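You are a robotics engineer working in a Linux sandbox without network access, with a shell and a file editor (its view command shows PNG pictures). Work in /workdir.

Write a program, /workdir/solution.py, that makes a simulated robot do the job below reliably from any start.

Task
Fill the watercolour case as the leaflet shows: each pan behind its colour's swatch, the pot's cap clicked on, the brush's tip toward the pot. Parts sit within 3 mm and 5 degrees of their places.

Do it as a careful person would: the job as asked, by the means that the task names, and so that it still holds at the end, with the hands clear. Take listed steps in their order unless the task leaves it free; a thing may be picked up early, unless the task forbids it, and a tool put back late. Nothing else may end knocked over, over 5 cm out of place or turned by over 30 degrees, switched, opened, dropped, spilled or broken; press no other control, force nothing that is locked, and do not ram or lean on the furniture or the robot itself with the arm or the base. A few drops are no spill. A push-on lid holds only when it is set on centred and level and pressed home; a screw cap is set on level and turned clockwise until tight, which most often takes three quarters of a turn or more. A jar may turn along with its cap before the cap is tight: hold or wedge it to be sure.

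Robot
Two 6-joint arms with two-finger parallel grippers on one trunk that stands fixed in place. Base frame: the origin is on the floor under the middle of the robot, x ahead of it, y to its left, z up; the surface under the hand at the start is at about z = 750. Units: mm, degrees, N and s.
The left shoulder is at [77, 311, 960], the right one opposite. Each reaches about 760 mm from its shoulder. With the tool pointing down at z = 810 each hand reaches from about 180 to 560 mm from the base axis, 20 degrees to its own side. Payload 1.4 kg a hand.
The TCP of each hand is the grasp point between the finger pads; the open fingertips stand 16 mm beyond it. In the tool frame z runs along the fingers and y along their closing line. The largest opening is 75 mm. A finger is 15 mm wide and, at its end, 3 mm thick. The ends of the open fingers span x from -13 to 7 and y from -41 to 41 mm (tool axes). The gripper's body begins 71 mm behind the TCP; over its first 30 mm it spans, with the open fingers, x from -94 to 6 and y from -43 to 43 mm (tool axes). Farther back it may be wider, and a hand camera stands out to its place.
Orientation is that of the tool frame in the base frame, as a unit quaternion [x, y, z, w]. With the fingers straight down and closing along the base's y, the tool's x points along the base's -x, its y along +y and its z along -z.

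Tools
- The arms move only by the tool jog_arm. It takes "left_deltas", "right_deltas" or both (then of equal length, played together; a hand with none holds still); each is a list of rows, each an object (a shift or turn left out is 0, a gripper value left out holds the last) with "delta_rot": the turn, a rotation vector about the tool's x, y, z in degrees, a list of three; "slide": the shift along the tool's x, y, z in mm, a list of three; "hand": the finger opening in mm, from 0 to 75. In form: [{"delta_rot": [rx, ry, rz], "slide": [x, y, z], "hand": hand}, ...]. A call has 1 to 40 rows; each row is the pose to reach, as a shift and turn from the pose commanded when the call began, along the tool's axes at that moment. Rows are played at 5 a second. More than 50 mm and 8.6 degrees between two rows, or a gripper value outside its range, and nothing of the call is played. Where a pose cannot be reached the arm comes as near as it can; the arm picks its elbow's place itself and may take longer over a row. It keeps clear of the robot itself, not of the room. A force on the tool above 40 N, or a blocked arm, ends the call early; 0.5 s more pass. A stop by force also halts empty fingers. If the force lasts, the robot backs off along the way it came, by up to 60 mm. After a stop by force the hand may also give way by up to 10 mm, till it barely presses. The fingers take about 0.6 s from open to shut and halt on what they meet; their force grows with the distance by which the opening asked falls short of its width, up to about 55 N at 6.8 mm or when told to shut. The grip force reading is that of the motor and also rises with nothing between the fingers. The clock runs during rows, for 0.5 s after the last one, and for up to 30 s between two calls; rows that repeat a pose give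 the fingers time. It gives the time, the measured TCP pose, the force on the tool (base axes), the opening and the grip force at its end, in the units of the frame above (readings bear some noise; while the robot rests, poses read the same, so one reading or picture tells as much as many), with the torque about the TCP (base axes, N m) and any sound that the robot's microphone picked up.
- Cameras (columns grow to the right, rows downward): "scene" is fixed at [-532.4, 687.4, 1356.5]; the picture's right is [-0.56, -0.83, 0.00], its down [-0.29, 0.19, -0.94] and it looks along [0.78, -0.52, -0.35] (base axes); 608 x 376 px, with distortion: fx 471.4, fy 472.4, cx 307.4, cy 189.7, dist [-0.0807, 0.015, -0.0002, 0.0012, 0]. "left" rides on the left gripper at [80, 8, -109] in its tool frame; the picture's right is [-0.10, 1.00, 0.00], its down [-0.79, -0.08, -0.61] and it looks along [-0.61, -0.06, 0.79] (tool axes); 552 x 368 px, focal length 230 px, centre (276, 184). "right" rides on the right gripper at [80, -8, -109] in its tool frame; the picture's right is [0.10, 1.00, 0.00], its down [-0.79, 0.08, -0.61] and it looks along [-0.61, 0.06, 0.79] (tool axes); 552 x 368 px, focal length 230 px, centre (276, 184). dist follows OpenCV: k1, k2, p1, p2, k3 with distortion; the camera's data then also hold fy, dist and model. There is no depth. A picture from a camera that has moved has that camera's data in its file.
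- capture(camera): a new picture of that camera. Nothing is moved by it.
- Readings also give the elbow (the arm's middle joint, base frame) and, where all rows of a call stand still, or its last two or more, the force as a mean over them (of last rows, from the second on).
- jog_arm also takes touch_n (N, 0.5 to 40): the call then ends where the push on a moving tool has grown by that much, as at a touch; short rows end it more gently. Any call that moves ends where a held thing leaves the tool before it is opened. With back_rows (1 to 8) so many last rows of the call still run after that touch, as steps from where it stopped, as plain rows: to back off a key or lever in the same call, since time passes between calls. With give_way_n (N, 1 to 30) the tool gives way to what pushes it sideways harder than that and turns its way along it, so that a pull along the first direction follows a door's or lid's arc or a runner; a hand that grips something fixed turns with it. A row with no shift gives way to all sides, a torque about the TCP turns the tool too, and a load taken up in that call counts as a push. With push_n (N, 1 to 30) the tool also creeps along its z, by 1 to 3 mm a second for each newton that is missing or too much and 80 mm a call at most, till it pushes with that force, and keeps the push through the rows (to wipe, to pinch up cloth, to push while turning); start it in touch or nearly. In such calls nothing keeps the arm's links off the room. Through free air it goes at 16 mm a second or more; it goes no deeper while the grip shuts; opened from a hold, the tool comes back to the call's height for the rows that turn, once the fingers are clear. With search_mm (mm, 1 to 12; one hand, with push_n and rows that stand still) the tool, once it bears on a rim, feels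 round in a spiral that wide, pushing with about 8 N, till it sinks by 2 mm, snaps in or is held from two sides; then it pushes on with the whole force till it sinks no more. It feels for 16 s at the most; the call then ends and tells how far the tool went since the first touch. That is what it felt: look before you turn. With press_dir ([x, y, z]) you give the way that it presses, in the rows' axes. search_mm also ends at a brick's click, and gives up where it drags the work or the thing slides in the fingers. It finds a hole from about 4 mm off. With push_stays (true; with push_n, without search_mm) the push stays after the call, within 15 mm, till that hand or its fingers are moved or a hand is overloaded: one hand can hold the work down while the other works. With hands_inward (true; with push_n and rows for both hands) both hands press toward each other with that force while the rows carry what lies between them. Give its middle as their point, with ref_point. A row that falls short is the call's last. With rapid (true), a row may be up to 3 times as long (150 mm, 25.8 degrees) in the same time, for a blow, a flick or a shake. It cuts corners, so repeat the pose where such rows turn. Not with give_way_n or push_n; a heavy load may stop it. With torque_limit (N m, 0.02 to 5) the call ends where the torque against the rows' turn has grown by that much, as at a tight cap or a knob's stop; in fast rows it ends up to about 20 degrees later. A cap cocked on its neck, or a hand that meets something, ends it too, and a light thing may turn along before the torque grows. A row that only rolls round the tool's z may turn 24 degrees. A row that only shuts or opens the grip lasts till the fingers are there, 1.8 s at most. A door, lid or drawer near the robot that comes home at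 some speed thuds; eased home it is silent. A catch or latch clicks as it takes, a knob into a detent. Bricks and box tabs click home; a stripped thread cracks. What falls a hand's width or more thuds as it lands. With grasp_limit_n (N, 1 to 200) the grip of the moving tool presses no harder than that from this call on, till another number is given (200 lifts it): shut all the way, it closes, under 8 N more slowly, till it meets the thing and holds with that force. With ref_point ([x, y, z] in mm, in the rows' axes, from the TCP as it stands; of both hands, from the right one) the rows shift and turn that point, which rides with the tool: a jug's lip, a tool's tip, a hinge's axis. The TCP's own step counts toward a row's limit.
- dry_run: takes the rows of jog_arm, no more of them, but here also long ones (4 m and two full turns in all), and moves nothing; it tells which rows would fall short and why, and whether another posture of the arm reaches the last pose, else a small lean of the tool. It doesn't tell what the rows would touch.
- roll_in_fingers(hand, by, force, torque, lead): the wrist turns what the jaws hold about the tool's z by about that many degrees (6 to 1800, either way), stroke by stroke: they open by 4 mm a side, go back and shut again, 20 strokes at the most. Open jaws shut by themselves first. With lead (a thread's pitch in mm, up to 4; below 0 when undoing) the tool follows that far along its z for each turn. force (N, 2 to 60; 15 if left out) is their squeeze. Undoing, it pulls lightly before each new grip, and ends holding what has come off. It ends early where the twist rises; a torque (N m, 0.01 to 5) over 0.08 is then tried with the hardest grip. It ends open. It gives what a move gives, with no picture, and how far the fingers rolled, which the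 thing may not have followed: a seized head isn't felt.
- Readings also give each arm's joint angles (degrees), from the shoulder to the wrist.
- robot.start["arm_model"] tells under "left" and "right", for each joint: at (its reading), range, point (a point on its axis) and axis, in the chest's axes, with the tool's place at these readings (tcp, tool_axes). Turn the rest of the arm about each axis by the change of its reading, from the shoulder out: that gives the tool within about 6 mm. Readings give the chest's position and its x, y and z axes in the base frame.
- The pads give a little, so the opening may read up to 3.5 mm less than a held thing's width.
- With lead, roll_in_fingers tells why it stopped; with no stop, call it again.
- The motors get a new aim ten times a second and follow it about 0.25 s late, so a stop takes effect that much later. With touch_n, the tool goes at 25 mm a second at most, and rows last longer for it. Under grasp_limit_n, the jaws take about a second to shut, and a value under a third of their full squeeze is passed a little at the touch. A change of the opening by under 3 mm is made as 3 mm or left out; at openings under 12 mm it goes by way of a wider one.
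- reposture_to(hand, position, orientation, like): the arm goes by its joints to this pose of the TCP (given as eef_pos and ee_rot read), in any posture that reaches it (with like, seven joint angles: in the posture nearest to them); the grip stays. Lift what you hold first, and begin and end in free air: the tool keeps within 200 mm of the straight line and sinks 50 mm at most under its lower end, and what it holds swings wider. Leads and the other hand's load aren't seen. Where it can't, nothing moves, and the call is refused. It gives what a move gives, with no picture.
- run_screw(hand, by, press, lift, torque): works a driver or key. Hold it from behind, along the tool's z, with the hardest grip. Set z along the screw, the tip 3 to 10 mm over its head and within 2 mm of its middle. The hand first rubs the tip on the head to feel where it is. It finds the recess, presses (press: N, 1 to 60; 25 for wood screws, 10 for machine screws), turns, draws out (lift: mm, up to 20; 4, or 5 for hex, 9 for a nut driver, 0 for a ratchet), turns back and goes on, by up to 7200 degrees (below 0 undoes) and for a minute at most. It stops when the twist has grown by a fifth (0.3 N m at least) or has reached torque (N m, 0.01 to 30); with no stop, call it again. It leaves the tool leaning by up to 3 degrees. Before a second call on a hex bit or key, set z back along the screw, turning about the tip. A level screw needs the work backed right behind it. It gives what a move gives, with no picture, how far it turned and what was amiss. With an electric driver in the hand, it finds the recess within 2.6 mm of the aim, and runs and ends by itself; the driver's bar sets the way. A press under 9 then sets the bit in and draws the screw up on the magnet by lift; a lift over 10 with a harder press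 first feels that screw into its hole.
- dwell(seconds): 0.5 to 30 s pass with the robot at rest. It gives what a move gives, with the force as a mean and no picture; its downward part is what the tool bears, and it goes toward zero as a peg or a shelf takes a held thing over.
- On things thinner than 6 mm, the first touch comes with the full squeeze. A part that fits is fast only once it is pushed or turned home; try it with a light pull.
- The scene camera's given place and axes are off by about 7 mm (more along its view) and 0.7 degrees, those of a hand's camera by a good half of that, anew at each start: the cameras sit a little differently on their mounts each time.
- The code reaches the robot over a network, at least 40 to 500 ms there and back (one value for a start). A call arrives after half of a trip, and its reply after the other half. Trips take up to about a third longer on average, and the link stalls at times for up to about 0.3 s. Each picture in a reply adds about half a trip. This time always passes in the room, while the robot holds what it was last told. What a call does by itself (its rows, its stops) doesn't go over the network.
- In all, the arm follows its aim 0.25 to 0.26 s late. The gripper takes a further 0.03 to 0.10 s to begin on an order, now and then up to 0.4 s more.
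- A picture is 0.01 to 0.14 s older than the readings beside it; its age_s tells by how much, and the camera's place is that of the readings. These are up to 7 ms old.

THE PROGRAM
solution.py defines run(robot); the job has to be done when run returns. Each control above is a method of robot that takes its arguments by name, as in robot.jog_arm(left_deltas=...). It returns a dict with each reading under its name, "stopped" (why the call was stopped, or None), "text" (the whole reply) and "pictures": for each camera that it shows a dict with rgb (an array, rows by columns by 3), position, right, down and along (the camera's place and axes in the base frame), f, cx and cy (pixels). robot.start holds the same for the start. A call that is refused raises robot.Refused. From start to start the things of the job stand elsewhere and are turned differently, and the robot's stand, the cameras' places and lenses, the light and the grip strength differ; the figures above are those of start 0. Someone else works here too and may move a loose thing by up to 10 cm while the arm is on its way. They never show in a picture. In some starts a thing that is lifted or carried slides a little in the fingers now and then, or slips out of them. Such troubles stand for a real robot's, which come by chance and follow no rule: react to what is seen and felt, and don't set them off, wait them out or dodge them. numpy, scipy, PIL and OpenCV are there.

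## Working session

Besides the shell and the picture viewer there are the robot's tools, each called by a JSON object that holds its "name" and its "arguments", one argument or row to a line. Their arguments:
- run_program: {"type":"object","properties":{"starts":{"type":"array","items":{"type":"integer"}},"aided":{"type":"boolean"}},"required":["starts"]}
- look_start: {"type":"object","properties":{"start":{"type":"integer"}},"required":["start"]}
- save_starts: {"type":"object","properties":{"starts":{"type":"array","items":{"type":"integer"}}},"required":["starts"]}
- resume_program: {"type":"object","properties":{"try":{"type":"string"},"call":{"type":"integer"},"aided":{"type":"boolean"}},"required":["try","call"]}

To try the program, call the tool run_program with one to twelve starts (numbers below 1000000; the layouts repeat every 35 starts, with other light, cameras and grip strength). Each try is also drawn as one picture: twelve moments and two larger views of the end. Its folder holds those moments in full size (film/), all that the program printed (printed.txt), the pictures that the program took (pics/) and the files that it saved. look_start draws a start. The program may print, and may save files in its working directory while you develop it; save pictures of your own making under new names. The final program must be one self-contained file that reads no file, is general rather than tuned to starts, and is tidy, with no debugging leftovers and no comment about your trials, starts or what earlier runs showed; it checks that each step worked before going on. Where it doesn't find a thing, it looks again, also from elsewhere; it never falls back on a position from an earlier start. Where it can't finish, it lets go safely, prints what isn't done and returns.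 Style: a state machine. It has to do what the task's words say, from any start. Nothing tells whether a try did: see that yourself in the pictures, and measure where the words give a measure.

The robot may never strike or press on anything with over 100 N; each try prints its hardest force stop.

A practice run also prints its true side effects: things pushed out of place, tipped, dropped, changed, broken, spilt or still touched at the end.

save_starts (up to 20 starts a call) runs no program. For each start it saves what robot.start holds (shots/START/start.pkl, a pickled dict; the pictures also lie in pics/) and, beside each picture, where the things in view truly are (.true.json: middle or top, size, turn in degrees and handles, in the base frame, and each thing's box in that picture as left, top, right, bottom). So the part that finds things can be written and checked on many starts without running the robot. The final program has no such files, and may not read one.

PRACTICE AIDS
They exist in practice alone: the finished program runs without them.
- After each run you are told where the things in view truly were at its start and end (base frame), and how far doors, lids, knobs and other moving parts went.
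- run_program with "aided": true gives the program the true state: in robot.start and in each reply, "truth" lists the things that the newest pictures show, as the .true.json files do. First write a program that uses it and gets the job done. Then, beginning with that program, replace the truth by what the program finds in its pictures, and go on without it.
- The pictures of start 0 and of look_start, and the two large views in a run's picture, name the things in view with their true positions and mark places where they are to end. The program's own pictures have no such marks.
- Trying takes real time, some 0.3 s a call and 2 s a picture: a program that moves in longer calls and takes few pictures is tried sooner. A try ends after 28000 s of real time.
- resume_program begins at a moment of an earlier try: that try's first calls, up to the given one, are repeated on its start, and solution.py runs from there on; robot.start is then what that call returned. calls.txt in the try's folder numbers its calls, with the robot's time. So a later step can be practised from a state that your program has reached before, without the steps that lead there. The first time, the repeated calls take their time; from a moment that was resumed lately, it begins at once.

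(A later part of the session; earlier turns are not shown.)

```bash
cd /workdir && cat src/c_models.py
```

```text
# ---------------------------------------------------------------- the hand

FINGERTIP = np.array([1.3, 0, 15.5])      # middle of the fingers' ends, in the tool's frame
FINGER_BACK = ((2.75, 15.5), (5.16, 1.5), (7.86, -12.5), (12.2, -22.5), (20.5, -42.5))   # (thickness, z)
FINGER_FLARE = ((-3.4, 15.7), (-23.4, -3.1), (-43.4, -27.0), (-58.4, -43.6))             # (x, z)
FINGER_FRONT = 6.1


def finger_face(z):
    return 0.05 * (15.5 - z) - 0.29


def finger_solids(side):
    sections = [[(FINGER_FRONT, finger_face(z), z), (FINGER_FRONT, back, z),
                 (flare, finger_face(z), z), (flare, finger_face(z) + 3, z)]
                for z, back, flare in ((15.5, 2.75, -3.4), (-12.5, 7.9, -31.3), (-44, 21, -58.4), (-62, 21, -58.4))]
    return [Solid(np.array(a + b) * (1, side, 1), spacing)
            for a, b, spacing in zip(sections, sections[1:], (4, 8, 12))]


FINGERS = {side: finger_solids(side) for side in (1, -1)}
PALM = box((-94, 6), (-44, 44), (-101, -62), 12)
CAMERA_BODY = box((55, 105), (-30, 30), (-135, -95), 12)


def hand_solids(opening):
    fingers = [(pose(Y * side * opening / 2), solid) for side in (1, -1) for solid in FINGERS[side]]
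    return fingers + [(np.eye(4), PALM)]


def hand_points(opening):
    return np.vstack([apply(T, solid.skin) for T, solid in hand_solids(opening)] + [CAMERA_BODY.skin])


def finger_edges(view, eye):
    edges, opening = [], view.opening
    for side in (1, -1):
        back = [(FINGER_FRONT, side * (opening / 2 + t), z) for t, z in FINGER_BACK]
        flare = [(x, side * (opening / 2 + finger_face(z)), z) for x, z in FINGER_FLARE]
        edges += [line(a, b, 6, side * Y, BRIGHTER) for a, b in zip(back, back[1:])]
        edges += [line(a, b, 6, -side * Y, BRIGHTER) for a, b in zip(flare, flare[1:])]
        end = np.array(back[0]) - side * Y * 1.4
        edges.append(line(end - 0.4 * Y, end + 0.4 * Y, 3, Z, BRIGHTER))
    return np.vstack(edges)


def camera_mount(side):
    along = unit((-0.6095, -0.0598 * side, 0.7905))
    down = unit(np.cross(along, (-0.0977 * side, 0.9952, 0)))
    return pose((80, 8 * side, -108.8), np.transpose([np.cross(down, along), down, along]))


# ---------------------------------------------------------------- the case

MAT, TABLE = -8.6, -18.6                  # heights in the case's frame
PAINTS = {                                # in the leaflet's order: back row, then front row, from the left
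    "yellow": (238, 226, 70), "beige": (214, 188, 138), "orange": (240, 142, 62), "red": (220, 55, 52),
    "pink": (238, 130, 190), "purple": (122, 58, 165), "blue": (75, 100, 205), "teal": (70, 188, 188),
    "green": (98, 166, 72), "brown": (128, 84, 66), "grey": (135, 146, 160), "black": (55, 55, 58)}
SWATCHES = {name: np.array([-7.7 if i < 6 else -77.6, 113.08 - 32.06 * (i % 6), 0]) for i, name in enumerate(PAINTS)}
SWATCH_HUES = {"yellow": (56, 9, 0.35), "red": (0, 10, 0.5), "pink": (328, 16, 0.2), "purple": (278, 20, 0.3),
               "blue": (228, 16, 0.3), "teal": (178, 22, 0.25), "green": (103, 25, 0.25)}   # hue, spread, saturation
POCKET_FROM_SWATCH = X * 31.65
RING = np.array([25.7, -101.2, 0])
BRUSH_SEAT = np.array([70, -8.5, 17.4])
MAT_FRONT = -125
GROUND = [box((MAT_FRONT, 300), (-500, 500), (TABLE, MAT), 1000),
          box((-600, 600), (-900, 900), (TABLE - 50, TABLE), 1000)]
WHITE, WOOD = np.array([225, 225, 220]), np.array([185, 135, 85])
CASE_X, CASE_Y, FRAME_WIDTH, FRAME_TOP = 91.95, 140.1, 5.7, 5.55
SWATCH_EDGES = np.vstack([rectangle(SWATCHES[name], 5.22, 12.9, 3.5, WHITE - paint) for name, paint in PAINTS.items()])
CASE_FLOOR = box((-CASE_X, CASE_X), (-CASE_Y, CASE_Y), (MAT, 0), 100)
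CASE_FRAME = (
    [box((s * CASE_X, s * (CASE_X - FRAME_WIDTH)), (-CASE_Y, CASE_Y), (0, FRAME_TOP), 100) for s in (1, -1)]
    + [box((-CASE_X, CASE_X), (s * CASE_Y, s * (CASE_Y - FRAME_WIDTH)), (0, FRAME_TOP), 100) for s in (1, -1)])
CASE_FITTINGS = (
    [box((x - 24, x + 24), (-65, 131), (0, 5), 100) for x in (24, -46)]
    + [drum(24.1, 10, *RING[:2]), drum(27, 8, -44, -102)]
    + [box((58, 82), (y - 3, y + 3), (0, 22)) for y in (49, -41)]
    + [box((62, 78), (y - 2, y + 2), (0, 21)) for y in (89, -106)])


def case_edges(eye):
    edges = [SWATCH_EDGES, circle(RING + 10 * Z, 24.1, DARKER, weight=0.6, sure=False)]
    for out, depth, half in ((X, CASE_X, CASE_Y), (-X, CASE_X, CASE_Y), (Y, CASE_Y, CASE_X), (-Y, CASE_Y, CASE_X)):
        inner, along = depth - FRAME_WIDTH, np.cross(Z, out) * (half - 8)
        shade = (-1, -0.8, -0.5)
        strips = [(depth, FRAME_TOP, -Z, shade) if eye @ out > depth else (depth, FRAME_TOP, out, (-1, 0, 1))]
        if eye @ out < inner:
            strips += [(inner, 0, -out, BRIGHTER), (inner, FRAME_TOP, -Z, shade)]
        else:
            strips += [(inner, FRAME_TOP, -out, WHITE - WOOD)]
        for reach, height, outward, change in strips:
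            middle = reach * out + height * Z
            edges.append(line(middle - along, middle + along, 30, outward, change, 0.4))
    return np.vstack(edges)


def colour_cast(view, case):
    """The tint that the case's white floor has in a picture."""
    grid = apply(case, list(itertools.product(np.linspace(-80, 80, 17), np.linspace(-130, 130, 27), [0])))
    colours = view.sample(view.project(grid[view.shows(grid, view.hand())])[None])[0] + 1
    return np.median(colours / colours.mean(axis=1, keepdims=True), axis=0)


def swatch_spots(view):
    """Names and pixels of the patches that have a swatch's hue."""
    hue, saturation, value = cv2.split(cv2.cvtColor(view.image / 255, cv2.COLOR_RGB2HSV))
    spots = []
    for name, (middle, spread, least) in SWATCH_HUES.items():
        mask = (np.abs((hue - middle + 180) % 360 - 180) < spread) & (saturation > least) & (value > 0.2)
        _, _, stats, centres = cv2.connectedComponentsWithStats(mask.astype(np.uint8))
        steep = view.rays(centres[1:])[:, 2] < -0.35 if len(centres) > 1 else []
        patches = sorted((k + 1 for k in np.flatnonzero(steep)), key=lambda k: -stats[k, 4])
        spots += [(name, centres[k]) for k in patches[:5] if stats[k, 4] >= 10]
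    return spots


def guess_case(view):
    """A rough pose of the case from the pattern of its swatches, or None."""
    spots = swatch_spots(view)
    if len(spots) < 4:
        return None
    names, pixels = np.array([s[0] for s in spots]), np.array([s[1] for s in spots])
    model = np.array([SWATCHES[name] for name in names])
    rays = view.rays(pixels)
    seen, printed = (rays[:, :2] / -rays[:, 2:]) @ (1, 1j), model[:, :2] @ (1, 1j)
    best, most = None, 2.8
    for a, b in itertools.combinations(range(len(spots)), 2):
        scale = (printed[a] - printed[b]) / (seen[a] - seen[b] + 1e-9)
        if 40 < abs(scale) < 450:
            misses = np.abs(printed[a] + scale * (seen - seen[a]) - printed)
            score = sum(max(0, 1 - misses[names == name].min() / 25) for name in set(names))
            if score > most:
                best, most = (scale, printed[a] - scale * seen[a], misses), score
    if best is None:
        return None
    scale, foot, misses = best
    used = [k for k in range(len(spots)) if misses[k] < 25 and misses[k] == misses[names == names[k]].min()]
    eye = pose(view.camera[:3, 3])
    first = turn(-Z * np.angle(scale) / RAD) @ pose((-foot.real, -foot.imag, -abs(scale)))

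    def errors(x):
        return np.r_[(view.project(apply(eye @ twist(x) @ first, model[used])) - pixels[used]).ravel(), x[3:5] / 3]

    return eye @ twist(least_squares(errors, np.zeros(6), loss="cauchy", f_scale=2, max_nfev=40).x) @ first


# ---------------------------------------------------------------- the parts

Grip = namedtuple("Grip", "pose width cost")
PITCHES = (6, 12, 18, 24, 29, 34, 39)
TUMBLED_TILT = 35


def grip_at(point, width, pitch, yaw=0, cost=0):
    """A way to hold a part: the tool's pose in its frame, with the fingers' ends at `point`."""
    return Grip(pose(point) @ turn(Z * yaw) @ leaning(pitch) @ pose(-FINGERTIP), width, cost + pitch / 10)


def flat_regions(view):
    smooth = cv2.GaussianBlur(view.image, (0, 0), 0.7)
    slope = np.sqrt((cv2.Sobel(smooth, -1, 1, 0) ** 2 + cv2.Sobel(smooth, -1, 0, 1) ** 2).sum(axis=2)) / 8
    return [slope < limit for limit in (3, 6, 12)]


class Shape:
    """A kind of part: how it looks, and how it can be held. One that has tumbled is turned upright
    by taking it with a turning grip and setting it down in a turning pose, the first that will do."""
    lies_at, least_quality = (0,), 0.88
    plays = (14, 8, 3)                            # how much wider than the part the fingers may open
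    most_heel_down = 31
    turning_axes = ()                             # yaw, width and depth of the turning grips

    def seeds(self, outline):
        """The poses that the part may have, given the outline of its face."""
        return [outline]

    def looks_right(self, view, T):
        """Whether the colours within the part's outline are its own."""
        return True

    def right_way_up(self, view, T):
        """The pose that a closer look gives a part whose outline is the same either way up."""
        return T

    def turning_grips(self):
        return [Grip(pose(self.middle) @ turn(Z * yaw) @ leaning(pitch) @ pose(depth * Z - FINGERTIP), width, 0)
                for yaw, width, depth in self.turning_axes for pitch in range(0, 360, 8)]

    def turning_poses(self):
        return []

    def at_rest(self, T):
        return T


class Pan(Shape):
    """Origin in the middle of its bottom, x along its length."""
    width, height, face = 27, 18, 18
    lengths, widths = (29, 46), (17, 32)
    rim, squeeze = 5, 20
    symmetries, spin = [np.eye(4), turn(Z * 180)], np.zeros(3)
    turning_axes = ((90, 40, 2), (0, 27, 2))
    solid = box((-20, 20), (-13.5, 13.5), (0, 18))
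    middle, half, overturned = Z * 9, np.array([20, 13.6, 9]), pose(Z * 18) @ turn(X * 180)
    paint, rim_level = np.array([18.85, 12.35, 0]), 17.4
    regions = staticmethod(flat_regions)

    def __init__(self, colour):
        self.off_paint = WHITE - colour

    def top_edges(self, eye, spacing=1.5, play=0.15):
        """The paint stands a little proud of the white rim, and hides its far side from a low eye."""
        edges = []
        for out in (X, Y, -X, -Y):
            depth, along = self.paint @ abs(out), np.cross(Z, out) * (self.paint - 1.5)
            behind = (depth - eye @ out) / max(eye[2] - self.face, 1)
            rim = 1.15 - max(behind, 0) * (self.face - self.rim_level)
            middle = depth * out + Z * (self.face if behind > 0 else self.rim_level)
            edges.append(line(middle - along, middle + along, round(2 * np.linalg.norm(along) / spacing), out,
                              self.off_paint if rim > 0.6 else ANY, rim=max(rim, 0), play=play))
        return np.vstack(edges)

    def edges(self, view, eye):
        edges, facing = [self.top_edges(eye)], lambda out: eye @ out > self.half @ abs(out)
        for out in filter(facing, (X, Y, -X, -Y)):
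            middle, across = self.half * out, np.cross(Z, out)
            along = across * (self.half - 2)
            edges.append(line(middle - along, middle + along, 12, -Z, ANY, 0.5, sure=False, play=0.5))
            for side in (across, -across):
                if not facing(side):
                    corner = middle + self.half * side
                    edges.append(line(corner + 2 * Z, corner + 16 * Z, 12, side, ANY, sure=False))
        return np.vstack(edges)

    def tumbled_edges(self, view, eye):
        paint_shows = eye[2] > self.face + 0.5 * np.hypot(*eye[:2])
        return self.edges(view, eye) if paint_shows else self.contour(view, eye)

    def contour(self, view, eye):
        edges = []
        for near, far in itertools.permutations((X, Y, Z, -X, -Y, -Z), 2):
            over_near, over_far = ((eye - self.middle) @ out - self.half @ abs(out) for out in (near, far))
            if near @ far == 0 and over_near > max(over_far, 0):
                middle, along = self.middle + self.half * (near + far), np.cross(near, far) * (self.half - 2)
                edges.append(line(middle - along, middle + along, 12, far, ANY, play=0.5))
        return np.vstack(edges)

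    def faces(self):
        """The corners of each kind of face, clockwise as seen from outside."""
        corners = np.array([(1, 1, 1), (1, -1, 1), (-1, -1, 1), (-1, 1, 1)])
        faces = [np.roll(corners, shift, axis=1) * self.half + self.middle for shift in range(3)]
        faces = [corners * self.paint + Z * self.face] + faces[1:] + [apply(self.overturned, face) for face in faces]
        return [np.roll(face, first, axis=0) for face in faces for first in (0, 1)]

    def grips(self):
        return ([grip_at(Z * 11.8, self.width, pitch) for pitch in PITCHES]
                + [grip_at(Z * 8, 40, pitch, 90, cost=2) for pitch in PITCHES])

    def turning_poses(self):
        """From these a pan tips onto its bottom, its side, its end or its paint."""
        rolls = [X * 30, Y * 35, X * 0, X * 42, Y * 50, X * 105, X * 114, X * 90, Y * 90, X * 180]
        return [turn(Z * 90 * (roll[1] == 0)) @ turn(sign * roll) for roll in rolls for sign in (1, -1)]

    def at_rest(self, T):
        """The pose into which a pan tips that is set down on an edge."""
        down = -T[2, :3]
        axis = np.abs(down / self.half).argmax()
        pivot = apply(T, self.middle + self.half * np.sign(down.round(1)))
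        tipping = Rotation.align_vectors([-Z], [T[:3, axis] * np.sign(down[axis])])[0]
        return pose(pivot, tipping.as_matrix()) @ pose(-pivot) @ T


class Round(Shape):
    """A hollow part that is round about its z axis. `profile` holds the (radius, z) of its corners."""
    symmetries, spin = [turn(Z * yaw) for yaw in range(0, 360, 15)], Z
    plays = (14, 7)

    def contour(self, view, eye):
        (_, bottom), *_, (_, top) = self.profile
        edges = [circle(Z * z, radius, ANY, facing=None if z == bottom > eye[2] or z == top < eye[2] else eye, play=0.4)
                 for radius, z in self.profile]
        edges += [flanks(eye, (radius, low + 1), (radius, high - 1), round((high - low) / 2.5), ANY, play=0.4)
                  for (_, low), (radius, high) in zip(self.profile, self.profile[1:])]
        if unit(eye - self.mouth[0, 2] * Z)[2] * np.sign(self.mouth[0, 2] - self.middle[2]) > 0.15:
            edges.append(self.mouth)
        return evened(np.vstack(edges), eye)

    tumbled_edges = contour

    def side_colours(self, view, T):
        """The colours on the side that faces the camera, in rows along the axis."""
        (radius, high), eye = self.profile[1], apply(inverse(T), view.camera[:3, 3])
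        angles = np.arctan2(eye[1], eye[0]) + np.linspace(-0.8, 0.8, 9)
        grid = [[((radius - 2) * np.cos(a), (radius - 2) * np.sin(a), z) for z in np.linspace(0.35, 0.9, 9) * high]
                for a in angles]
        return view.sample(view.project(apply(T, grid))) + 1

    def rests(self, tilts):
        """Ways in which the part may stand, or lie at those tilts, with its middle over the origin."""
        turns = [turn(Z * yaw) @ turn(Y * angle) for yaw in range(0, 360, 20) for angle in tilts]
        poses = [T @ pose(-self.middle) for T in [np.eye(4), turn(Y * 180)] + turns]
        return [raised(T, -underside(self, T)) for T in poses]

    def turning_poses(self):
        return [turn(Z * yaw) @ turn(Y * angle) for angle in self.turning_tilts for yaw in (0, 180, 90, -90)]


class Pot(Round):
    """Origin in the middle of its bottom."""
    width, height, face = 40, 43, 43
    lengths, widths = (25, 42), (22, 38)
    rim, squeeze = 10, 25
    solid, middle = drum(20, 43), Z * 21
    profile, mouth = ((20, 0.9), (20, 36.2), (17.4, 43)), circle(Z * 43, 15.6, BRIGHTER, rim=1.8)
    turning_axes, turning_tilts = ((0, 40, 7),), (0, 14, 26, 90, 108, 120)

    def regions(self, view):
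        grey = view.image.mean(axis=2)
        closed = cv2.morphologyEx(grey, cv2.MORPH_CLOSE, np.ones((51, 51), np.uint8))
        return [grey < share * closed for share in (0.45, 0.65)]

    def edges(self, view, eye):
        edges = np.vstack([circle(Z * 43, 15.6, BRIGHTER, count=72, rim=1.8),
                           circle(Z * 36.2, 20, DARKER, facing=eye, outward=Z, count=56, weight=0.8, sure=False),
                           circle(Z * 0.9, 20, DARKER, facing=eye, outward=-Z, weight=0.7, sure=False),
                           flanks(eye, (20, 3), (20, 35), 14, ANY, sure=False)])
        return evened(edges, eye)

    def looks_right(self, view, T):
        """The bright metal mirrors its surroundings in streaks along its axis."""
        colours = self.side_colours(view, T)
        return np.median(np.abs(np.diff(colours, axis=1)).max(axis=(1, 2)) / colours.mean(axis=(1, 2))) < 0.12

    def grips(self):
        return [grip_at(Z * 24, self.width, pitch) for pitch in PITCHES]


class Cap(Round):
    """Origin in the middle of its open underside."""
    width, height, face = 43, 14, 9
    lengths, widths = (40, 85), (36, 52)
    rim, squeeze = 7, 30
    solid, middle, overturned = drum(21.5, 14), Z * 7, pose(Z * 14) @ turn(X * 180)
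    profile, mouth = ((21.2, 0), (21.2, 13)), circle(Z * 0, 17.8, BRIGHTER, play=0.4)
    turning_axes, turning_tilts, most_heel_down = ((0, 43, 2),), (0, 25, 45, 90, 95), 44
    off_blue = (1, 0.3, -0.9)

    def regions(self, view):
        red, _, blue = cv2.split(view.image)
        return [blue > share * red + 8 for share in (1.15, 1.5)]

    def edges(self, view, eye):
        top = circle(Z * 14, 19.8, self.off_blue, count=72)
        below_chamfer = circle(Z * 12.5, 21.2, self.off_blue, count=72)
        outward = (eye - below_chamfer[:, :3]) * below_chamfer[:, 6:9]
        side_shows, chamfer_shows = outward.sum(axis=1) > 0, outward.sum(axis=1) + eye[2] - 12.5 > 0
        foot = circle(Z * 0, 21.2, self.off_blue, facing=eye, count=72)
        faint = circle(Z * 0, 21.2, ANY, facing=eye, count=72, weight=0.5, sure=False)
        before_pot = foot[:, 6:9] @ unit(eye * (X + Y)) > 0.6
        return np.vstack([top[~chamfer_shows], below_chamfer[chamfer_shows & ~side_shows],
                          foot[~before_pot], faint[before_pot],
                          flanks(eye, (21.2, 1), (21.2, 12), 5, self.off_blue)])

    def looks_right(self, view, T):
        red, _, blue = cv2.split(self.side_colours(view, T))
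        return (blue > 1.15 * red + 4).mean() > 0.7

    def right_way_up(self, view, T):
        """The hollow side shows a dark ring inside its edge."""
        if abs(90 - tilt(T)) < 90 - TUMBLED_TILT:
            return T
        upright = T if tilt(T) < 90 else T @ self.overturned
        rings = [circle(Z * self.height, radius, ANY)[:, :3] for radius in (15.5, 16.8, 12, 18.8)]
        light = view.sample(view.project(apply(upright, rings))).sum(axis=2) + 1
        hollow = np.median(light[:2].min(axis=0) / light[2:].max(axis=0)) < 0.72
        return upright @ self.overturned if hollow else upright

    def grips(self):
        return [grip_at(Z * (2.5 + 4.8 * np.sin(pitch * RAD)), self.width, pitch) for pitch in PITCHES]


class Brush(Shape):
    """Origin in the middle of its axis, x toward its tip."""
    width, height, face = 10, 5, 0
    lengths, widths = (110, 160), (7, 28)
    rim, lies_at, squeeze, least_quality = 10, (5.6, 18), 40, 0.7
    stands = [box((x - 3, x + 3), (-12, 12), (-18, 4.5)) for x in (-57.5, 32.5)]
    symmetries, spin = [turn(X * roll) for roll in range(-56, 57, 8)], X
    solid = box((-93.5, 93.5), (-5, 5), (-5, 5))
    off_red = (-0.6, 1, -0.3)
    lying = turn(Y * 90)

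    def regions(self, view):
        red, green, blue = cv2.split(view.image)
        return [(0.6 * red + 0.3 * blue - green > least) & (red > blue) for least in (0, 15)]

    def edges(self, view, eye):
        eye = apply(inverse(self.lying), eye)
        return moved(self.lying, np.vstack([
            flanks(eye, (3.05, -93), (4.87, -68), 6, self.off_red, play=0.4),
            flanks(eye, (4.87, -68), (4.87, 39), 22, self.off_red, 0.7, play=0.4),
            flanks(eye, (6.1, 69), (5.3, 77), 2, BRIGHTER, play=0.3),
            flanks(eye, (5.3, 77), (3.7, 85), 3, BRIGHTER, play=0.3),
            flanks(eye, (3.7, 85), (0.5, 93), 2, BRIGHTER, play=0.3),
            circle(Z * -93.5, 3, self.off_red, facing=eye * np.sign(eye[2] + 93.5), outward=-Z, count=16),
            circle(Z * 41, 5, self.off_red, facing=eye, outward=Z, count=20),
            circle(Z * 63, 5, DARKER, facing=eye, outward=Z, count=20)]))

    tumbled_edges = edges

    def seeds(self, outline):
        return [outline @ turn(Z * yaw) @ pose(X * 26) for yaw in (0, 180)]

    def grips(self):
        """With the best of them the camera sees both ends of the brush."""
        return [grip_at((x, 0, -4), self.width, pitch, yaw, cost=abs(x + 19) / 30 + yaw / 360 - pitch / 20)
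                for x in (-70, -33, -19, -5, 12) for pitch in (4, 14, 24, 30) for yaw in (0, 180)]


PANS = {name: Pan(colour) for name, colour in PAINTS.items()}
PAN, POT, CAP, BRUSH = Pan(np.zeros(3)), Pot(), Cap(), Brush()


def alike(shape, T, other):
    """Of the poses in which a part looks as it does at T, the one that is turned least from another."""
    T = max((T @ S for S in shape.symmetries), key=lambda T: np.trace(T[:3, :3].T @ other[:3, :3]))
    return T @ turn(untwist(inverse(T) @ other)[3:] * shape.spin)


def locate(views, shape, guess, slack, search=0, **options):
    """Fits a part. The brush's long edges hold it only sideways, so it is tried at several points along them."""
    starts = [guess @ pose(X * slide) for slide in ((0, 2, -2, 4, -4) if shape is BRUSH else (0,))]
    result = best_fit(fit(views, shape.edges, T, slack, reach, **options) for T in starts for reach in {0, search})
    return result._replace(pose=alike(shape, result.pose, guess))


def departure(shape, T, other):
    """How the corners of a part at T are shifted from those of the part at another pose."""
    return apply(alike(shape, T, other), shape.solid.corners) - apply(other, shape.solid.corners)


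def likelier(shape, level, askew, margin):
    """Of a level fit and a free one, the free one only if it is clearly better and stands clearly higher."""
    rise = departure(shape, askew.pose, level.pose)[:, 2].max()
    return askew if rise > 3.5 and askew.score > level.score + margin else level


def underside(shape, T):
    return apply(T, shape.solid.corners)[:, 2].min()


def patches(view, shape):
    """The outlines, in pixels, of the patches in a picture that might be a face of the shape."""
    halo = np.array([(1, 0), (-1, 0), (0, 1), (0, -1)]) * (1.5 if isinstance(shape, Pan) else 0.3)
    for mask in shape.regions(view):
        contours, family = cv2.findContours(mask.astype(np.uint8), cv2.RETR_CCOMP, cv2.CHAIN_APPROX_NONE)
        for k, contour in enumerate(contours):
            if family[0, k, 3] < 0 and 30 < len(contour) < 900:
                hull = cv2.convexHull((cv2.convexHull(contour) + halo).reshape(-1, 2).astype(np.float32))[:, 0]
                if (cv2.contourArea(contour) > 0.6 * cv2.contourArea(cv2.convexHull(contour))
                        and view.rays(hull)[:, 2].max() < -0.25):
                    yield hull


def outlines(view, shape, height):
    """Poses of the patches in a picture that are about as large as the shape's face at that height."""
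    found = []
    for pixels in patches(view, shape):
        (x, y), (a, b), angle = cv2.minAreaRect(view.on_plane(pixels, height)[:, :2].astype(np.float32))
        T = pose((x, y, height - shape.face), rotation(Z * (angle if a > b else angle + 90)))
        if (shape.lengths[0] < max(a, b) < shape.lengths[1] and shape.widths[0] < min(a, b) < shape.widths[1]
                and all(distance(T, other) > 2.5 for other in found)):
            found.append(T)
    return found


def corner_rays(view):
    """The rays to the corners of each four-cornered patch in a picture, clockwise."""
    rays = []
    for hull in patches(view, PAN):
        quad = cv2.approxPolyN(hull, 4).reshape(-1, 2).astype(np.float32)
        area = cv2.contourArea(quad, oriented=True)
        if len(quad) == 4 and cv2.contourArea(hull) > 0.85 * abs(area):
            rays.append(view.rays(quad if area > 0 else quad[::-1]))
    return np.reshape(rays, (-1, 4, 3))


def tumbled_poses(first, second):
    """Poses of a pan at which one of its faces would lie on a patch that two pictures show."""
    def sides(corners):
        return np.linalg.norm(corners - np.roll(corners, 1, axis=-2), axis=-1)

    ours, theirs = corner_rays(first)[:, None], corner_rays(second)
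    theirs = np.concatenate([np.roll(theirs, k, axis=1) for k in range(4)])
    eye, base, across = first.camera[:3, 3], gap(first.camera, second.camera)[:3], np.cross(ours, theirs)
    ranges = (np.cross(base, theirs) * across).sum(axis=-1) / (np.square(across).sum(axis=-1) + 1e-9)
    quads = (eye + ours * ranges[..., None])[(np.abs(unit(across) @ base) < 4).all(axis=-1)]
    for face in PAN.faces():
        for quad in quads[(np.abs(sides(quads) - sides(face)) < 6).all(axis=-1)]:
            axes, miss = Rotation.align_vectors(quad - quad.mean(axis=0), face - face.mean(axis=0))
            if miss < 8:
                yield pose(quad.mean(axis=0), axes.as_matrix()) @ pose(-face.mean(axis=0))
```

```bash
cd /workdir && cat src/d_arm.py src/z_dev.py
```

```text
# ---------------------------------------------------------------- an arm

class Trouble(Exception):
    """A step did not go as planned."""


class Arm:
    """An arm's motion in the world's frame. Its readings are off, so it carries a model
    of their errors (joint offsets and a shift of its base), fitted to sightings of the case."""

    JOINTS = [0, 1, 3, 4, 5, 6]
    STRAIGHTEST_ELBOW, LONGEST_REACH, TRUNK_FRONT = 22, 620, 195
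    WRIST, HEEL = (-44, 0, -180), (-110, 0, -110)
    ERROR_SPREAD = np.array([6, 3, 3, 3, 3, 3, 25, 25, 25])
    SIGHTING_SPREAD = np.array([0.8, 0.8, 0.8, 0.2, 0.2, 0.2])

    def __init__(self, robot, name):
        self.robot, self.name, self.side = robot, name, 1 if name == "left" else -1
        model = robot.start["arm_model"][name]
        chest = pose(robot.start["chest position"], np.transpose(robot.start["chest axes"]))
        self.zero, self.limits, points, axes = (np.array(model[key], float)[self.JOINTS]
                                                for key in ("at", "range", "point", "axis"))
        self.limits[2, 0] = self.STRAIGHTEST_ELBOW
        self.points, self.axes = apply(chest, points), unit(axes @ chest[:3, :3].T)
        self.tool_at_zero = twist(untwist(chest @ pose(model["tcp"], np.transpose(model["tool_axes"]))))
        self.mount, self.cast = camera_mount(self.side), np.ones(3)
        self.error, self.trim, self.sightings = np.zeros(9), np.eye(4), []
        self.parked, self.measured, self.gripping, self.heard_snap = True, False, False, False
        self.take_readings(robot.start)

    def chain(self, joints):
        """The tool's pose at these joint angles, and its Jacobian."""
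        T, points, axes = np.eye(4), [], []
        for point, axis, angle in zip(self.points, self.axes, joints - self.zero):
            points.append(T[:3, :3] @ point + T[:3, 3])
            axes.append(T[:3, :3] @ axis)
            R = rotation(axis * angle)
            T = T @ pose(point - R @ point, R)
        T = T @ self.tool_at_zero
        return T, np.vstack([np.cross(axes, T[:3, 3] - points).T * RAD, np.transpose(axes)])

    def invert(self, T, joints):
        weights, last = np.array([1, 1, 1, 4, 4, 4]), np.inf
        for _ in range(40):
            reached, jacobian = self.chain(joints)
            miss, A = gap(reached, T) * weights, jacobian * weights[:, None]
            size = np.linalg.norm(miss)
            if size < 0.02 or abs(last - size) < 0.002 * size:
                break
            step = np.linalg.solve(A.T @ A + 0.02 * np.eye(6), A.T @ miss)
            joints, last = joints + step * min(1, 25 / np.abs(step).max()), size
            joints[2] = max(joints[2], self.STRAIGHTEST_ELBOW - 5)
        return joints, size < 0.3

    def predict(self, joints):
        return pose(self.error[6:]) @ self.chain(joints + self.error[:6])[0]

    @property
    def tool(self):
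        return self.trim @ self.predict(self.joints)

    @property
    def practised(self):
        return len(self.sightings) >= 3

    def solve(self, T):
        """The joint readings for a pose of the tool, and how many degrees they have to spare."""
        near_trunk = apply(T, [self.mount[:3, 3], self.HEEL])[:, 0].min() < self.TRUNK_FRONT
        T = pose(-self.error[6:]) @ T
        if near_trunk or np.linalg.norm(apply(T, self.WRIST) - self.points[1]) > self.LONGEST_REACH:
            return self.joints, -np.inf
        joints, reached = self.invert(T, np.array([20, 50, 70, 50, 90, 0.0]))
        joints = joints - self.error[:6]
        spare = np.minimum(joints - self.limits[:, 0], self.limits[:, 1] - joints)
        spare[2] /= 3       # a nearly straight arm moves and reads erratically
        return joints, spare.min() if reached else -np.inf

    def sighted(self, tool, exact):
        """Takes in where the tool was seen to be."""
        if exact:
            self.sightings = [(joints, T) for joints, T in self.sightings if np.abs(joints - self.joints).max() > 4]
            self.sightings.append((self.joints, tool))
            for _ in range(3):
                rows, misses = [np.diag(1 / self.ERROR_SPREAD)], [-self.error / self.ERROR_SPREAD]
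                for joints, T in self.sightings:
                    jacobian = np.c_[self.chain(joints + self.error[:6])[1], np.eye(6, 3)]
                    rows.append(jacobian / self.SIGHTING_SPREAD[:, None])
                    misses.append(gap(self.predict(joints), T) / self.SIGHTING_SPREAD)
                self.error = self.error + np.linalg.lstsq(np.vstack(rows), np.concatenate(misses), rcond=None)[0]
        self.trim = tool @ inverse(self.predict(self.joints))

    def take_readings(self, reply):
        name = self.name
        self.reading = pose(reply[name + "_eef_pos"], Rotation.from_quat(reply[name + "_ee_rot"]).as_matrix())
        self.joints = self.invert(self.reading, np.array(reply[name + "_joint angles"], float)[self.JOINTS])[0]
        self.opening = reply[name + "_grip_width"]

    def listen(self, reply):
        self.heard_snap |= any(sound in str(reply.get("heard")) for sound in ("snap", "click"))

    def jog(self, rows, **options):
        try:
            reply = self.robot.jog_arm(**{self.name + "_deltas": rows}, **options)
        except self.robot.Refused as refusal:
            raise Trouble(refusal) from None
        self.take_readings(reply)
        self.listen(reply)
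        if reply["stopped"] and "touch_n" not in options:
            raise Trouble(reply["stopped"])
        return reply

    def follow(self, stops, pace, opening=None):
        """Goes through poses given as the arm reads them, by at most `pace` a row."""
        poses = [self.reading]
        for stop in stops:
            last, step = poses[-1], untwist(inverse(poses[-1]) @ stop)
            count = 1 + int(max(np.linalg.norm(step[:3]) / pace, np.linalg.norm(step[3:]) / 7))
            poses += [last @ twist(step * (k + 1) / count) for k in range(count)]
        poses += poses[-1:] * 2
        hand = {} if opening is None else {"hand": float(opening)}
        for first in range(0, len(poses) - 1, 24):
            steps = [untwist(inverse(poses[first]) @ T) for T in poses[first + 1:first + 25]]
            self.jog([{"slide": step[:3].tolist(), "delta_rot": step[3:].tolist(), **hand} for step in steps])

    def joints_for(self, T):
        joints, spare = self.solve(inverse(self.trim) @ T)
        if spare < -1:
            raise Trouble("out of reach")
        return joints

    def move(self, T, pace=10, opening=None):
        """A short, straight move."""
        self.follow([self.chain(self.joints_for(T))[0]], pace, opening)

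    def lift(self, height, pace=10, least_spare=-1):
        """Goes up, as straight as the arm reaches. An open finger that lies under a part draws back first."""
        if not self.gripping and abs(self.tool[2, 1]) > 0.2:
            self.move(self.tool @ pose(-Z * 14), pace)
        inward = unit(self.points[1] - self.tool[:3, 3])
        poses = [pose(way * height) @ self.tool for way in (Z, 0.7 * Z, 0.4 * Z, -self.tool[:3, 2], Z + inward)]
        spares = [min(self.solve(inverse(self.trim) @ T)[1], least_spare) for T in poses]
        if max(spares) >= -1:
            self.move(poses[np.argmax(spares)], pace)

    def travel(self, T, headroom, pace, opening=None):
        """A long move. `headroom` tells by how much a pose on the way has to be raised."""
        self.trim, self.parked = np.eye(4), False
        start, joints = self.tool, self.joints_for(T)
        count = 2 + int(max(distance(start, T) / 20, np.abs(joints - self.joints).max() / 5))
        shares = np.linspace(0, 1, count)
        route = [self.joints + share * (joints - self.joints) for share in shares]
        poses = [self.predict(joints) for joints in route]
        rises = np.array([start[2, 3] + share * (T[2, 3] - start[2, 3]) - P[2, 3] for share, P in zip(shares, poses)])
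        extra = np.pad([headroom(raised(P, rise)) for P, rise in zip(poses, rises)], 1)
        rises += np.max([extra[:-2], extra[1:-1], extra[2:]], axis=0)
        stops = [raised(self.chain(joints)[0], rise) for joints, rise in zip(route, rises)]
        self.follow(stops + [self.chain(joints)[0]], pace, opening)

    def push_down(self, force):
        """Presses down. The soft wrist would make a leaning hand slide ahead, so the push aims behind."""
        down = unit(-Z - 0.6 * self.tool[:3, 2] * (X + Y)) @ self.tool[:3, :3]
        if force <= 30:
            self.jog([{"slide": [0, 0, 0]}] * 8, push_n=force, press_dir=down.tolist())
        else:
            self.jog([{"slide": (down * depth).tolist()} for depth in range(1, 16)], touch_n=force - 30)

    def open(self, opening):
        self.gripping = False
        self.jog([{"hand": float(opening)}] * 2)

    def shut(self, force):
        self.gripping = True
        self.jog([{"hand": 0.0}] * 3, grasp_limit_n=force)

    def capture(self):
        reply = self.robot.capture(camera=self.name)
        self.listen(reply)
        return View(reply["pictures"][self.name], self.cast, self.tool, self.mount, self.opening)

    def measure_mount(self):
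        """Finds where the camera sits on the hand, from the fingers' outlines."""
        views = []
        for opening in (14, 40, 75):
            self.open(opening)
            views.append(self.capture())
        tool = views[0].tool
        for view in views:
            view.tool = tool
        result = fit(views, finger_edges, tool, (4, 4, 4, 0.3, 0.3, 0.3), reaches=(20, 14, 8, 4, 3, 2),
                     screens=lambda view: [])
        if result.quality > 0.5:
            self.mount, self.measured = inverse(result.pose) @ tool @ self.mount, True


# ======================= development only =======================
import pickle, sys, time, traceback
np.set_printoptions(precision=2, suppress=True, linewidth=220)
_print = print; LOGF = []
def print(*a, **k):
    import io; b = io.StringIO(); _print(*a, file=b); LOGF.append(b.getvalue())
    if OPT.get('replay'): _print(*a)
class Rec:
    def __init__(s, r): s.r, s.start, s.log, s.n, s.clock = r, r.start, [], 0, 0; s.Refused = r.Refused
    def jog_arm(s, **k):
        o = s.r.jog_arm(**k); s.n += 1; s.clock = o.get('clock')
        s.log.append(('jog', k, {a: b for a, b in o.items() if a != 'pictures'}))
        ex = [l for l in o['text'].split('\n') if l and not l.startswith(('stops so far', 'left_', 'right_', 'clock', 'chest', 'left joints', 'right joints'))]
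        if ex or o['stopped']: print(' ! #%d t=%s' % (s.n, o['clock']), ex)
        return o
    def capture(s, **k):
        o = s.r.capture(**k); s.n += 1; p = dict(o['pictures'][k['camera']]); p['rgb'] = cv2.imencode('.png', p['rgb'])[1]
        s.log.append(('cap', k, dict(pic=p, truth=o.get('truth')))); s.truth = o.get('truth')
        return o
R_ = None; FITS = []; OPT = {}
def C_(j, T): return untwist(inverse(j.world.case) @ T) if j.world.case is not None else untwist(T)
def wrap(cls, name, after):
    f = getattr(cls, name)
    def g(self, *a, **k):
        o = f(self, *a, **k); after(self, o, *a, **k); return o
    setattr(cls, name, g)
_fit = fit
def fit(views, edges_from, guess, *a, **k):
    o = _fit(views, edges_from, guess, *a, **k); FITS.append((R_.n, edges_from, o)); return o
_step = Job.step
def step(self, state):
    t = time.process_time()
    if state.name not in ('CHOOSE', 'PLAN'): print('==', state.name, self.place and self.place.name, '#%d' % R_.n, 't', R_.clock)
    o = _step(self, state)
    if state.name == 'SURVEY':
        for a in self.arms: print(a.name, 'err', a.error, 'n', len(a.sightings), 'mount', untwist(inverse(camera_mount(a.side)) @ a.mount))
        for p in PLACES:
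            th = self.world.thing_for(p); print('  ', p.name, th and '%s n%d c%.2f' % (C_(self, th.pose)[[0, 1, 2, 5]].round(1), th.sightings, th.is_like(PAN) and colour_costs(th.colours)[PLACES.index(p)]))
        print('   things', len(self.world.things))
        if OPT.get('survey'): return State.DONE
    if state.name == 'PLAN' and self.way:
        w = self.way; print('== PLAN', self.place.name, w.arm.name, 'cost %.1f' % w.cost, 'pitch %.0f' % (180 - tilt(w.grip.pose)), 'open', w.opening, '' if w.spare is None else 'SPARE t%.0f>%.0f w%d' % (tilt(self.thing.pose), tilt(w.spare), w.grip.width), *([w.grip.pose[0, 3].round(), untwist(w.pick_stance)[3], untwist(w.put_stance)[3]] if self.place is BRUSH_PLACE else []), 'cpu %.1f' % (time.process_time() - t))
    return o
Job.step = step
_anchor = World.anchor
def anchor(self, arm, view):
    t = view.tool; n = len(FITS); c = self.case; o = _anchor(self, arm, view); f = max((f[2] for f in FITS[n:]), key=lambda f: f.quality, default=None)
    view.n = R_.n; view.note = '#%d %s' % (R_.n, ('A%.1f q%.2f s%.2f' % (distance(t, view.tool), f.quality, f.support) if o else 'none' + (' q%.2f s%.2f' % (f.quality, f.support) if f else '')))
    if c is not None and c is not self.case: print(' ! case shifted', gap(c, self.case))
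    if OPT.get('state') in ('survey', 'search', 'recover', 'review'): print('  ', view.note)
    OPT['view'] = view; return o
World.anchor = anchor
_s2 = Job.step
def step2(self, state): OPT['state'] = state.name.lower(); return _s2(self, state)
Job.step = step2
wrap(Arm, 'measure_mount', lambda s, o: print('   mount q%.2f' % FITS[-1][2].quality))
_settle = World.settle
def settle(self, *a, **k):
    n = len(FITS); o = _settle(self, *a, **k); OPT['free'] = FITS[n][2]; return o
World.settle = settle
def V_(a, n=1): return '[' + ' '.join('%.*f' % (n, x + 0) for x in np.round(a, n)) + ']'
def E_(s, T, name):
    """estimate minus truth, case frame"""
    tr = R_.truth or []; key = {'brush': 'mop brush'}.get(name, name.replace(' pan', ' paint pan'))
    c = [x for x in tr if 'case' in x['name']]; t = [x for x in tr if x['name'] == key]
    if c: OPT['tc'] = c[0]
    if not t or 'tc' not in OPT: return ''
    c, t = OPT['tc'], t[0]; C = pose((*c['centre'][:2], 768.6), rotation(Z * (c['yaw'] + 90)))
    return 'err' + V_(apply(inverse(s.world.case) @ T, Z * (0 if name == 'brush' else t['size'][2] / 2)) - apply(inverse(C), t['centre'])) + (' TILT%d' % t['tilt'] if t['tilt'] > 1 else '')
def F_(T):
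    f = next((f[2] for f in FITS[::-1][:90] if distance(f[2].pose, T) < 1e-6), FITS[-1][2]); return 'q%.2f/%.2f' % (f.quality, f.score)
wrap(Job, 'relocate', lambda s, o, v: print('  ', v.note, 'reloc' if o else 'RELOC FAILED', V_(C_(s, s.thing.pose)[[0, 1, 2, 5]]), 't%.0f' % tilt(s.thing.pose), F_(s.thing.pose), 'fz%.1f' % C_(s, OPT['free'].pose)[2], *(['miss', V_(untwist(inverse(s.arm.tool) @ s.grasp_pose())[:3])] if OPT['state'] == 'pick' else []), E_(s, s.thing.pose, s.place.name)))
wrap(Job, 'measure_hold', lambda s, o, v: print('  ', v.note, 'SLIP' if np.allclose(s.slipped_hold, s.world.hold) else 'hold', V_(untwist(inverse(s.way.grip.pose @ s.world.hold))[[0, 2, 4]]), F_(v.tool @ s.world.hold), *(['at', V_(gap(s.destination() @ s.way.put_stance, v.tool @ s.world.hold))] if OPT['state'] == 'put' else ['w', s.arm.opening]), E_(s, v.tool @ s.world.hold, s.place.name)))
def sits_(s, o, th, p, vs):
    if not (o and OPT['state'] == 'review'): print('  ', vs[-1].note, 'sits' if o else 'SITS NOT', p.name, V_(untwist(inverse(s.world.case @ p.seat) @ alike(th.shape, th.pose, s.world.case @ p.seat))), F_(th.pose), 'seated %.2f' % max(f[2].score for f in FITS[-12:-10]), 'askew %.2f' % max(f[2].score for f in FITS[-10:]), E_(s, th.pose, p.name))
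wrap(Job, 'sits', sits_)
wrap(Arm, 'push_down', lambda s, o, f: print('   push', f, V_(s.tool[:3, 3]), 'lean %.0f' % (180 - tilt(s.tool)), R_.log[-1][2][s.name + '_force']))
def run(robot):
    global R_
    R_ = Rec(robot); job = None
    try:
        job = OPT['job'] = Job(R_)
        for p in PLACES:
            if OPT.get('only') and not any(k in p.name for k in OPT['only']): job.tries[p.name] = 99
        job.run()
    except Exception: print(traceback.format_exc()); _print(traceback.format_exc()[-600:])
    finally:
        print('calls', R_.n, 'pics', sum(l[0] == 'cap' for l in R_.log), 'cpu %.0f' % time.process_time(), 'troubles', job.troubles)
        if not OPT.get('replay'):
            pickle.dump((robot.start, R_.log), open('rec.pkl', 'wb')); pickle.dump(VIEWS, open('views.pkl', 'wb')); open('log.txt', 'w').write(''.join(LOGF)); _print(LOGF[-2][:150] + LOGF[-1], end='')
VIEWS = []
_look = Job.look
def look(self):
    v = _look(self); w = self.world
    VIEWS.append(dict(n=R_.n, tool=v.tool, mount=v.mount, opening=v.opening, state=OPT['state'], place=self.place and self.place.name, hold=w.hold if w.held else None, case=w.case, anchored=v.anchored,
                      thing=self.thing and self.thing.pose, things=[(next((k for k in PANS if PANS[k] is t.shape), type(t.shape).__name__), t.pose, t.place and t.place.name) for t in w.things], stands=[T for T, _ in w.stands]))
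    return v
Job.look = look
def search_(s, o):
    key = {'brush': 'mop brush'}.get(s.place.name, s.place.name.replace(' pan', ' paint pan')); t = s.world.thing_for(s.place)
    tr = next((x for l in R_.log[::-1][:30] if l[0] == 'cap' for x in l[2]['truth'] or [] if x['name'] == key), None)
    print(' ! searched', s.place.name, t and V_(C_(s, t.pose), 0), 'true', tr and (tr['centre'], tr['yaw'], tr['tilt']), t and E_(s, t.pose, s.place.name))
wrap(Job, 'search', search_)
# test scene: some pans are first set down gently on their side, end or top
_plans = Job.plans
def plans(self, margin):
    todo = OPT.get('lay', {}).get(self.place.name.split()[0]); PAN = self.place.shape
    if todo:
        roll, th = np.array(todo[0], float), self.thing
        grips = [g for g in PAN.turning_grips() if any(self.stance(a, th.pose, g, g.width + 3, margin) for a in self.arms)]
        for spare in self.world.spare_poses(th, self.place):
            for sign in (1, -1):
                T = turn(Z * (90 * (roll[1] == 0) + OPT.get('yaw', 20))) @ turn(sign * roll)
                w = self.best_plan(grips, th.pose, raised(spare @ T, -underside(PAN, T)), margin)
                if w: todo.pop(0); print(' ! LAYING', self.place.name, roll); OPT['forget'] = not todo; yield w; return
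        todo.clear(); print(' ! cannot lay')
    yield from _plans(self, margin)
Job.plans = plans
def forget_(s, o):
    if OPT.pop('forget', 0) and s.thing in s.world.things: s.lose(s.thing.pose); s.tries[s.place.name] = 1
wrap(Job, 'set_aside', forget_)
```

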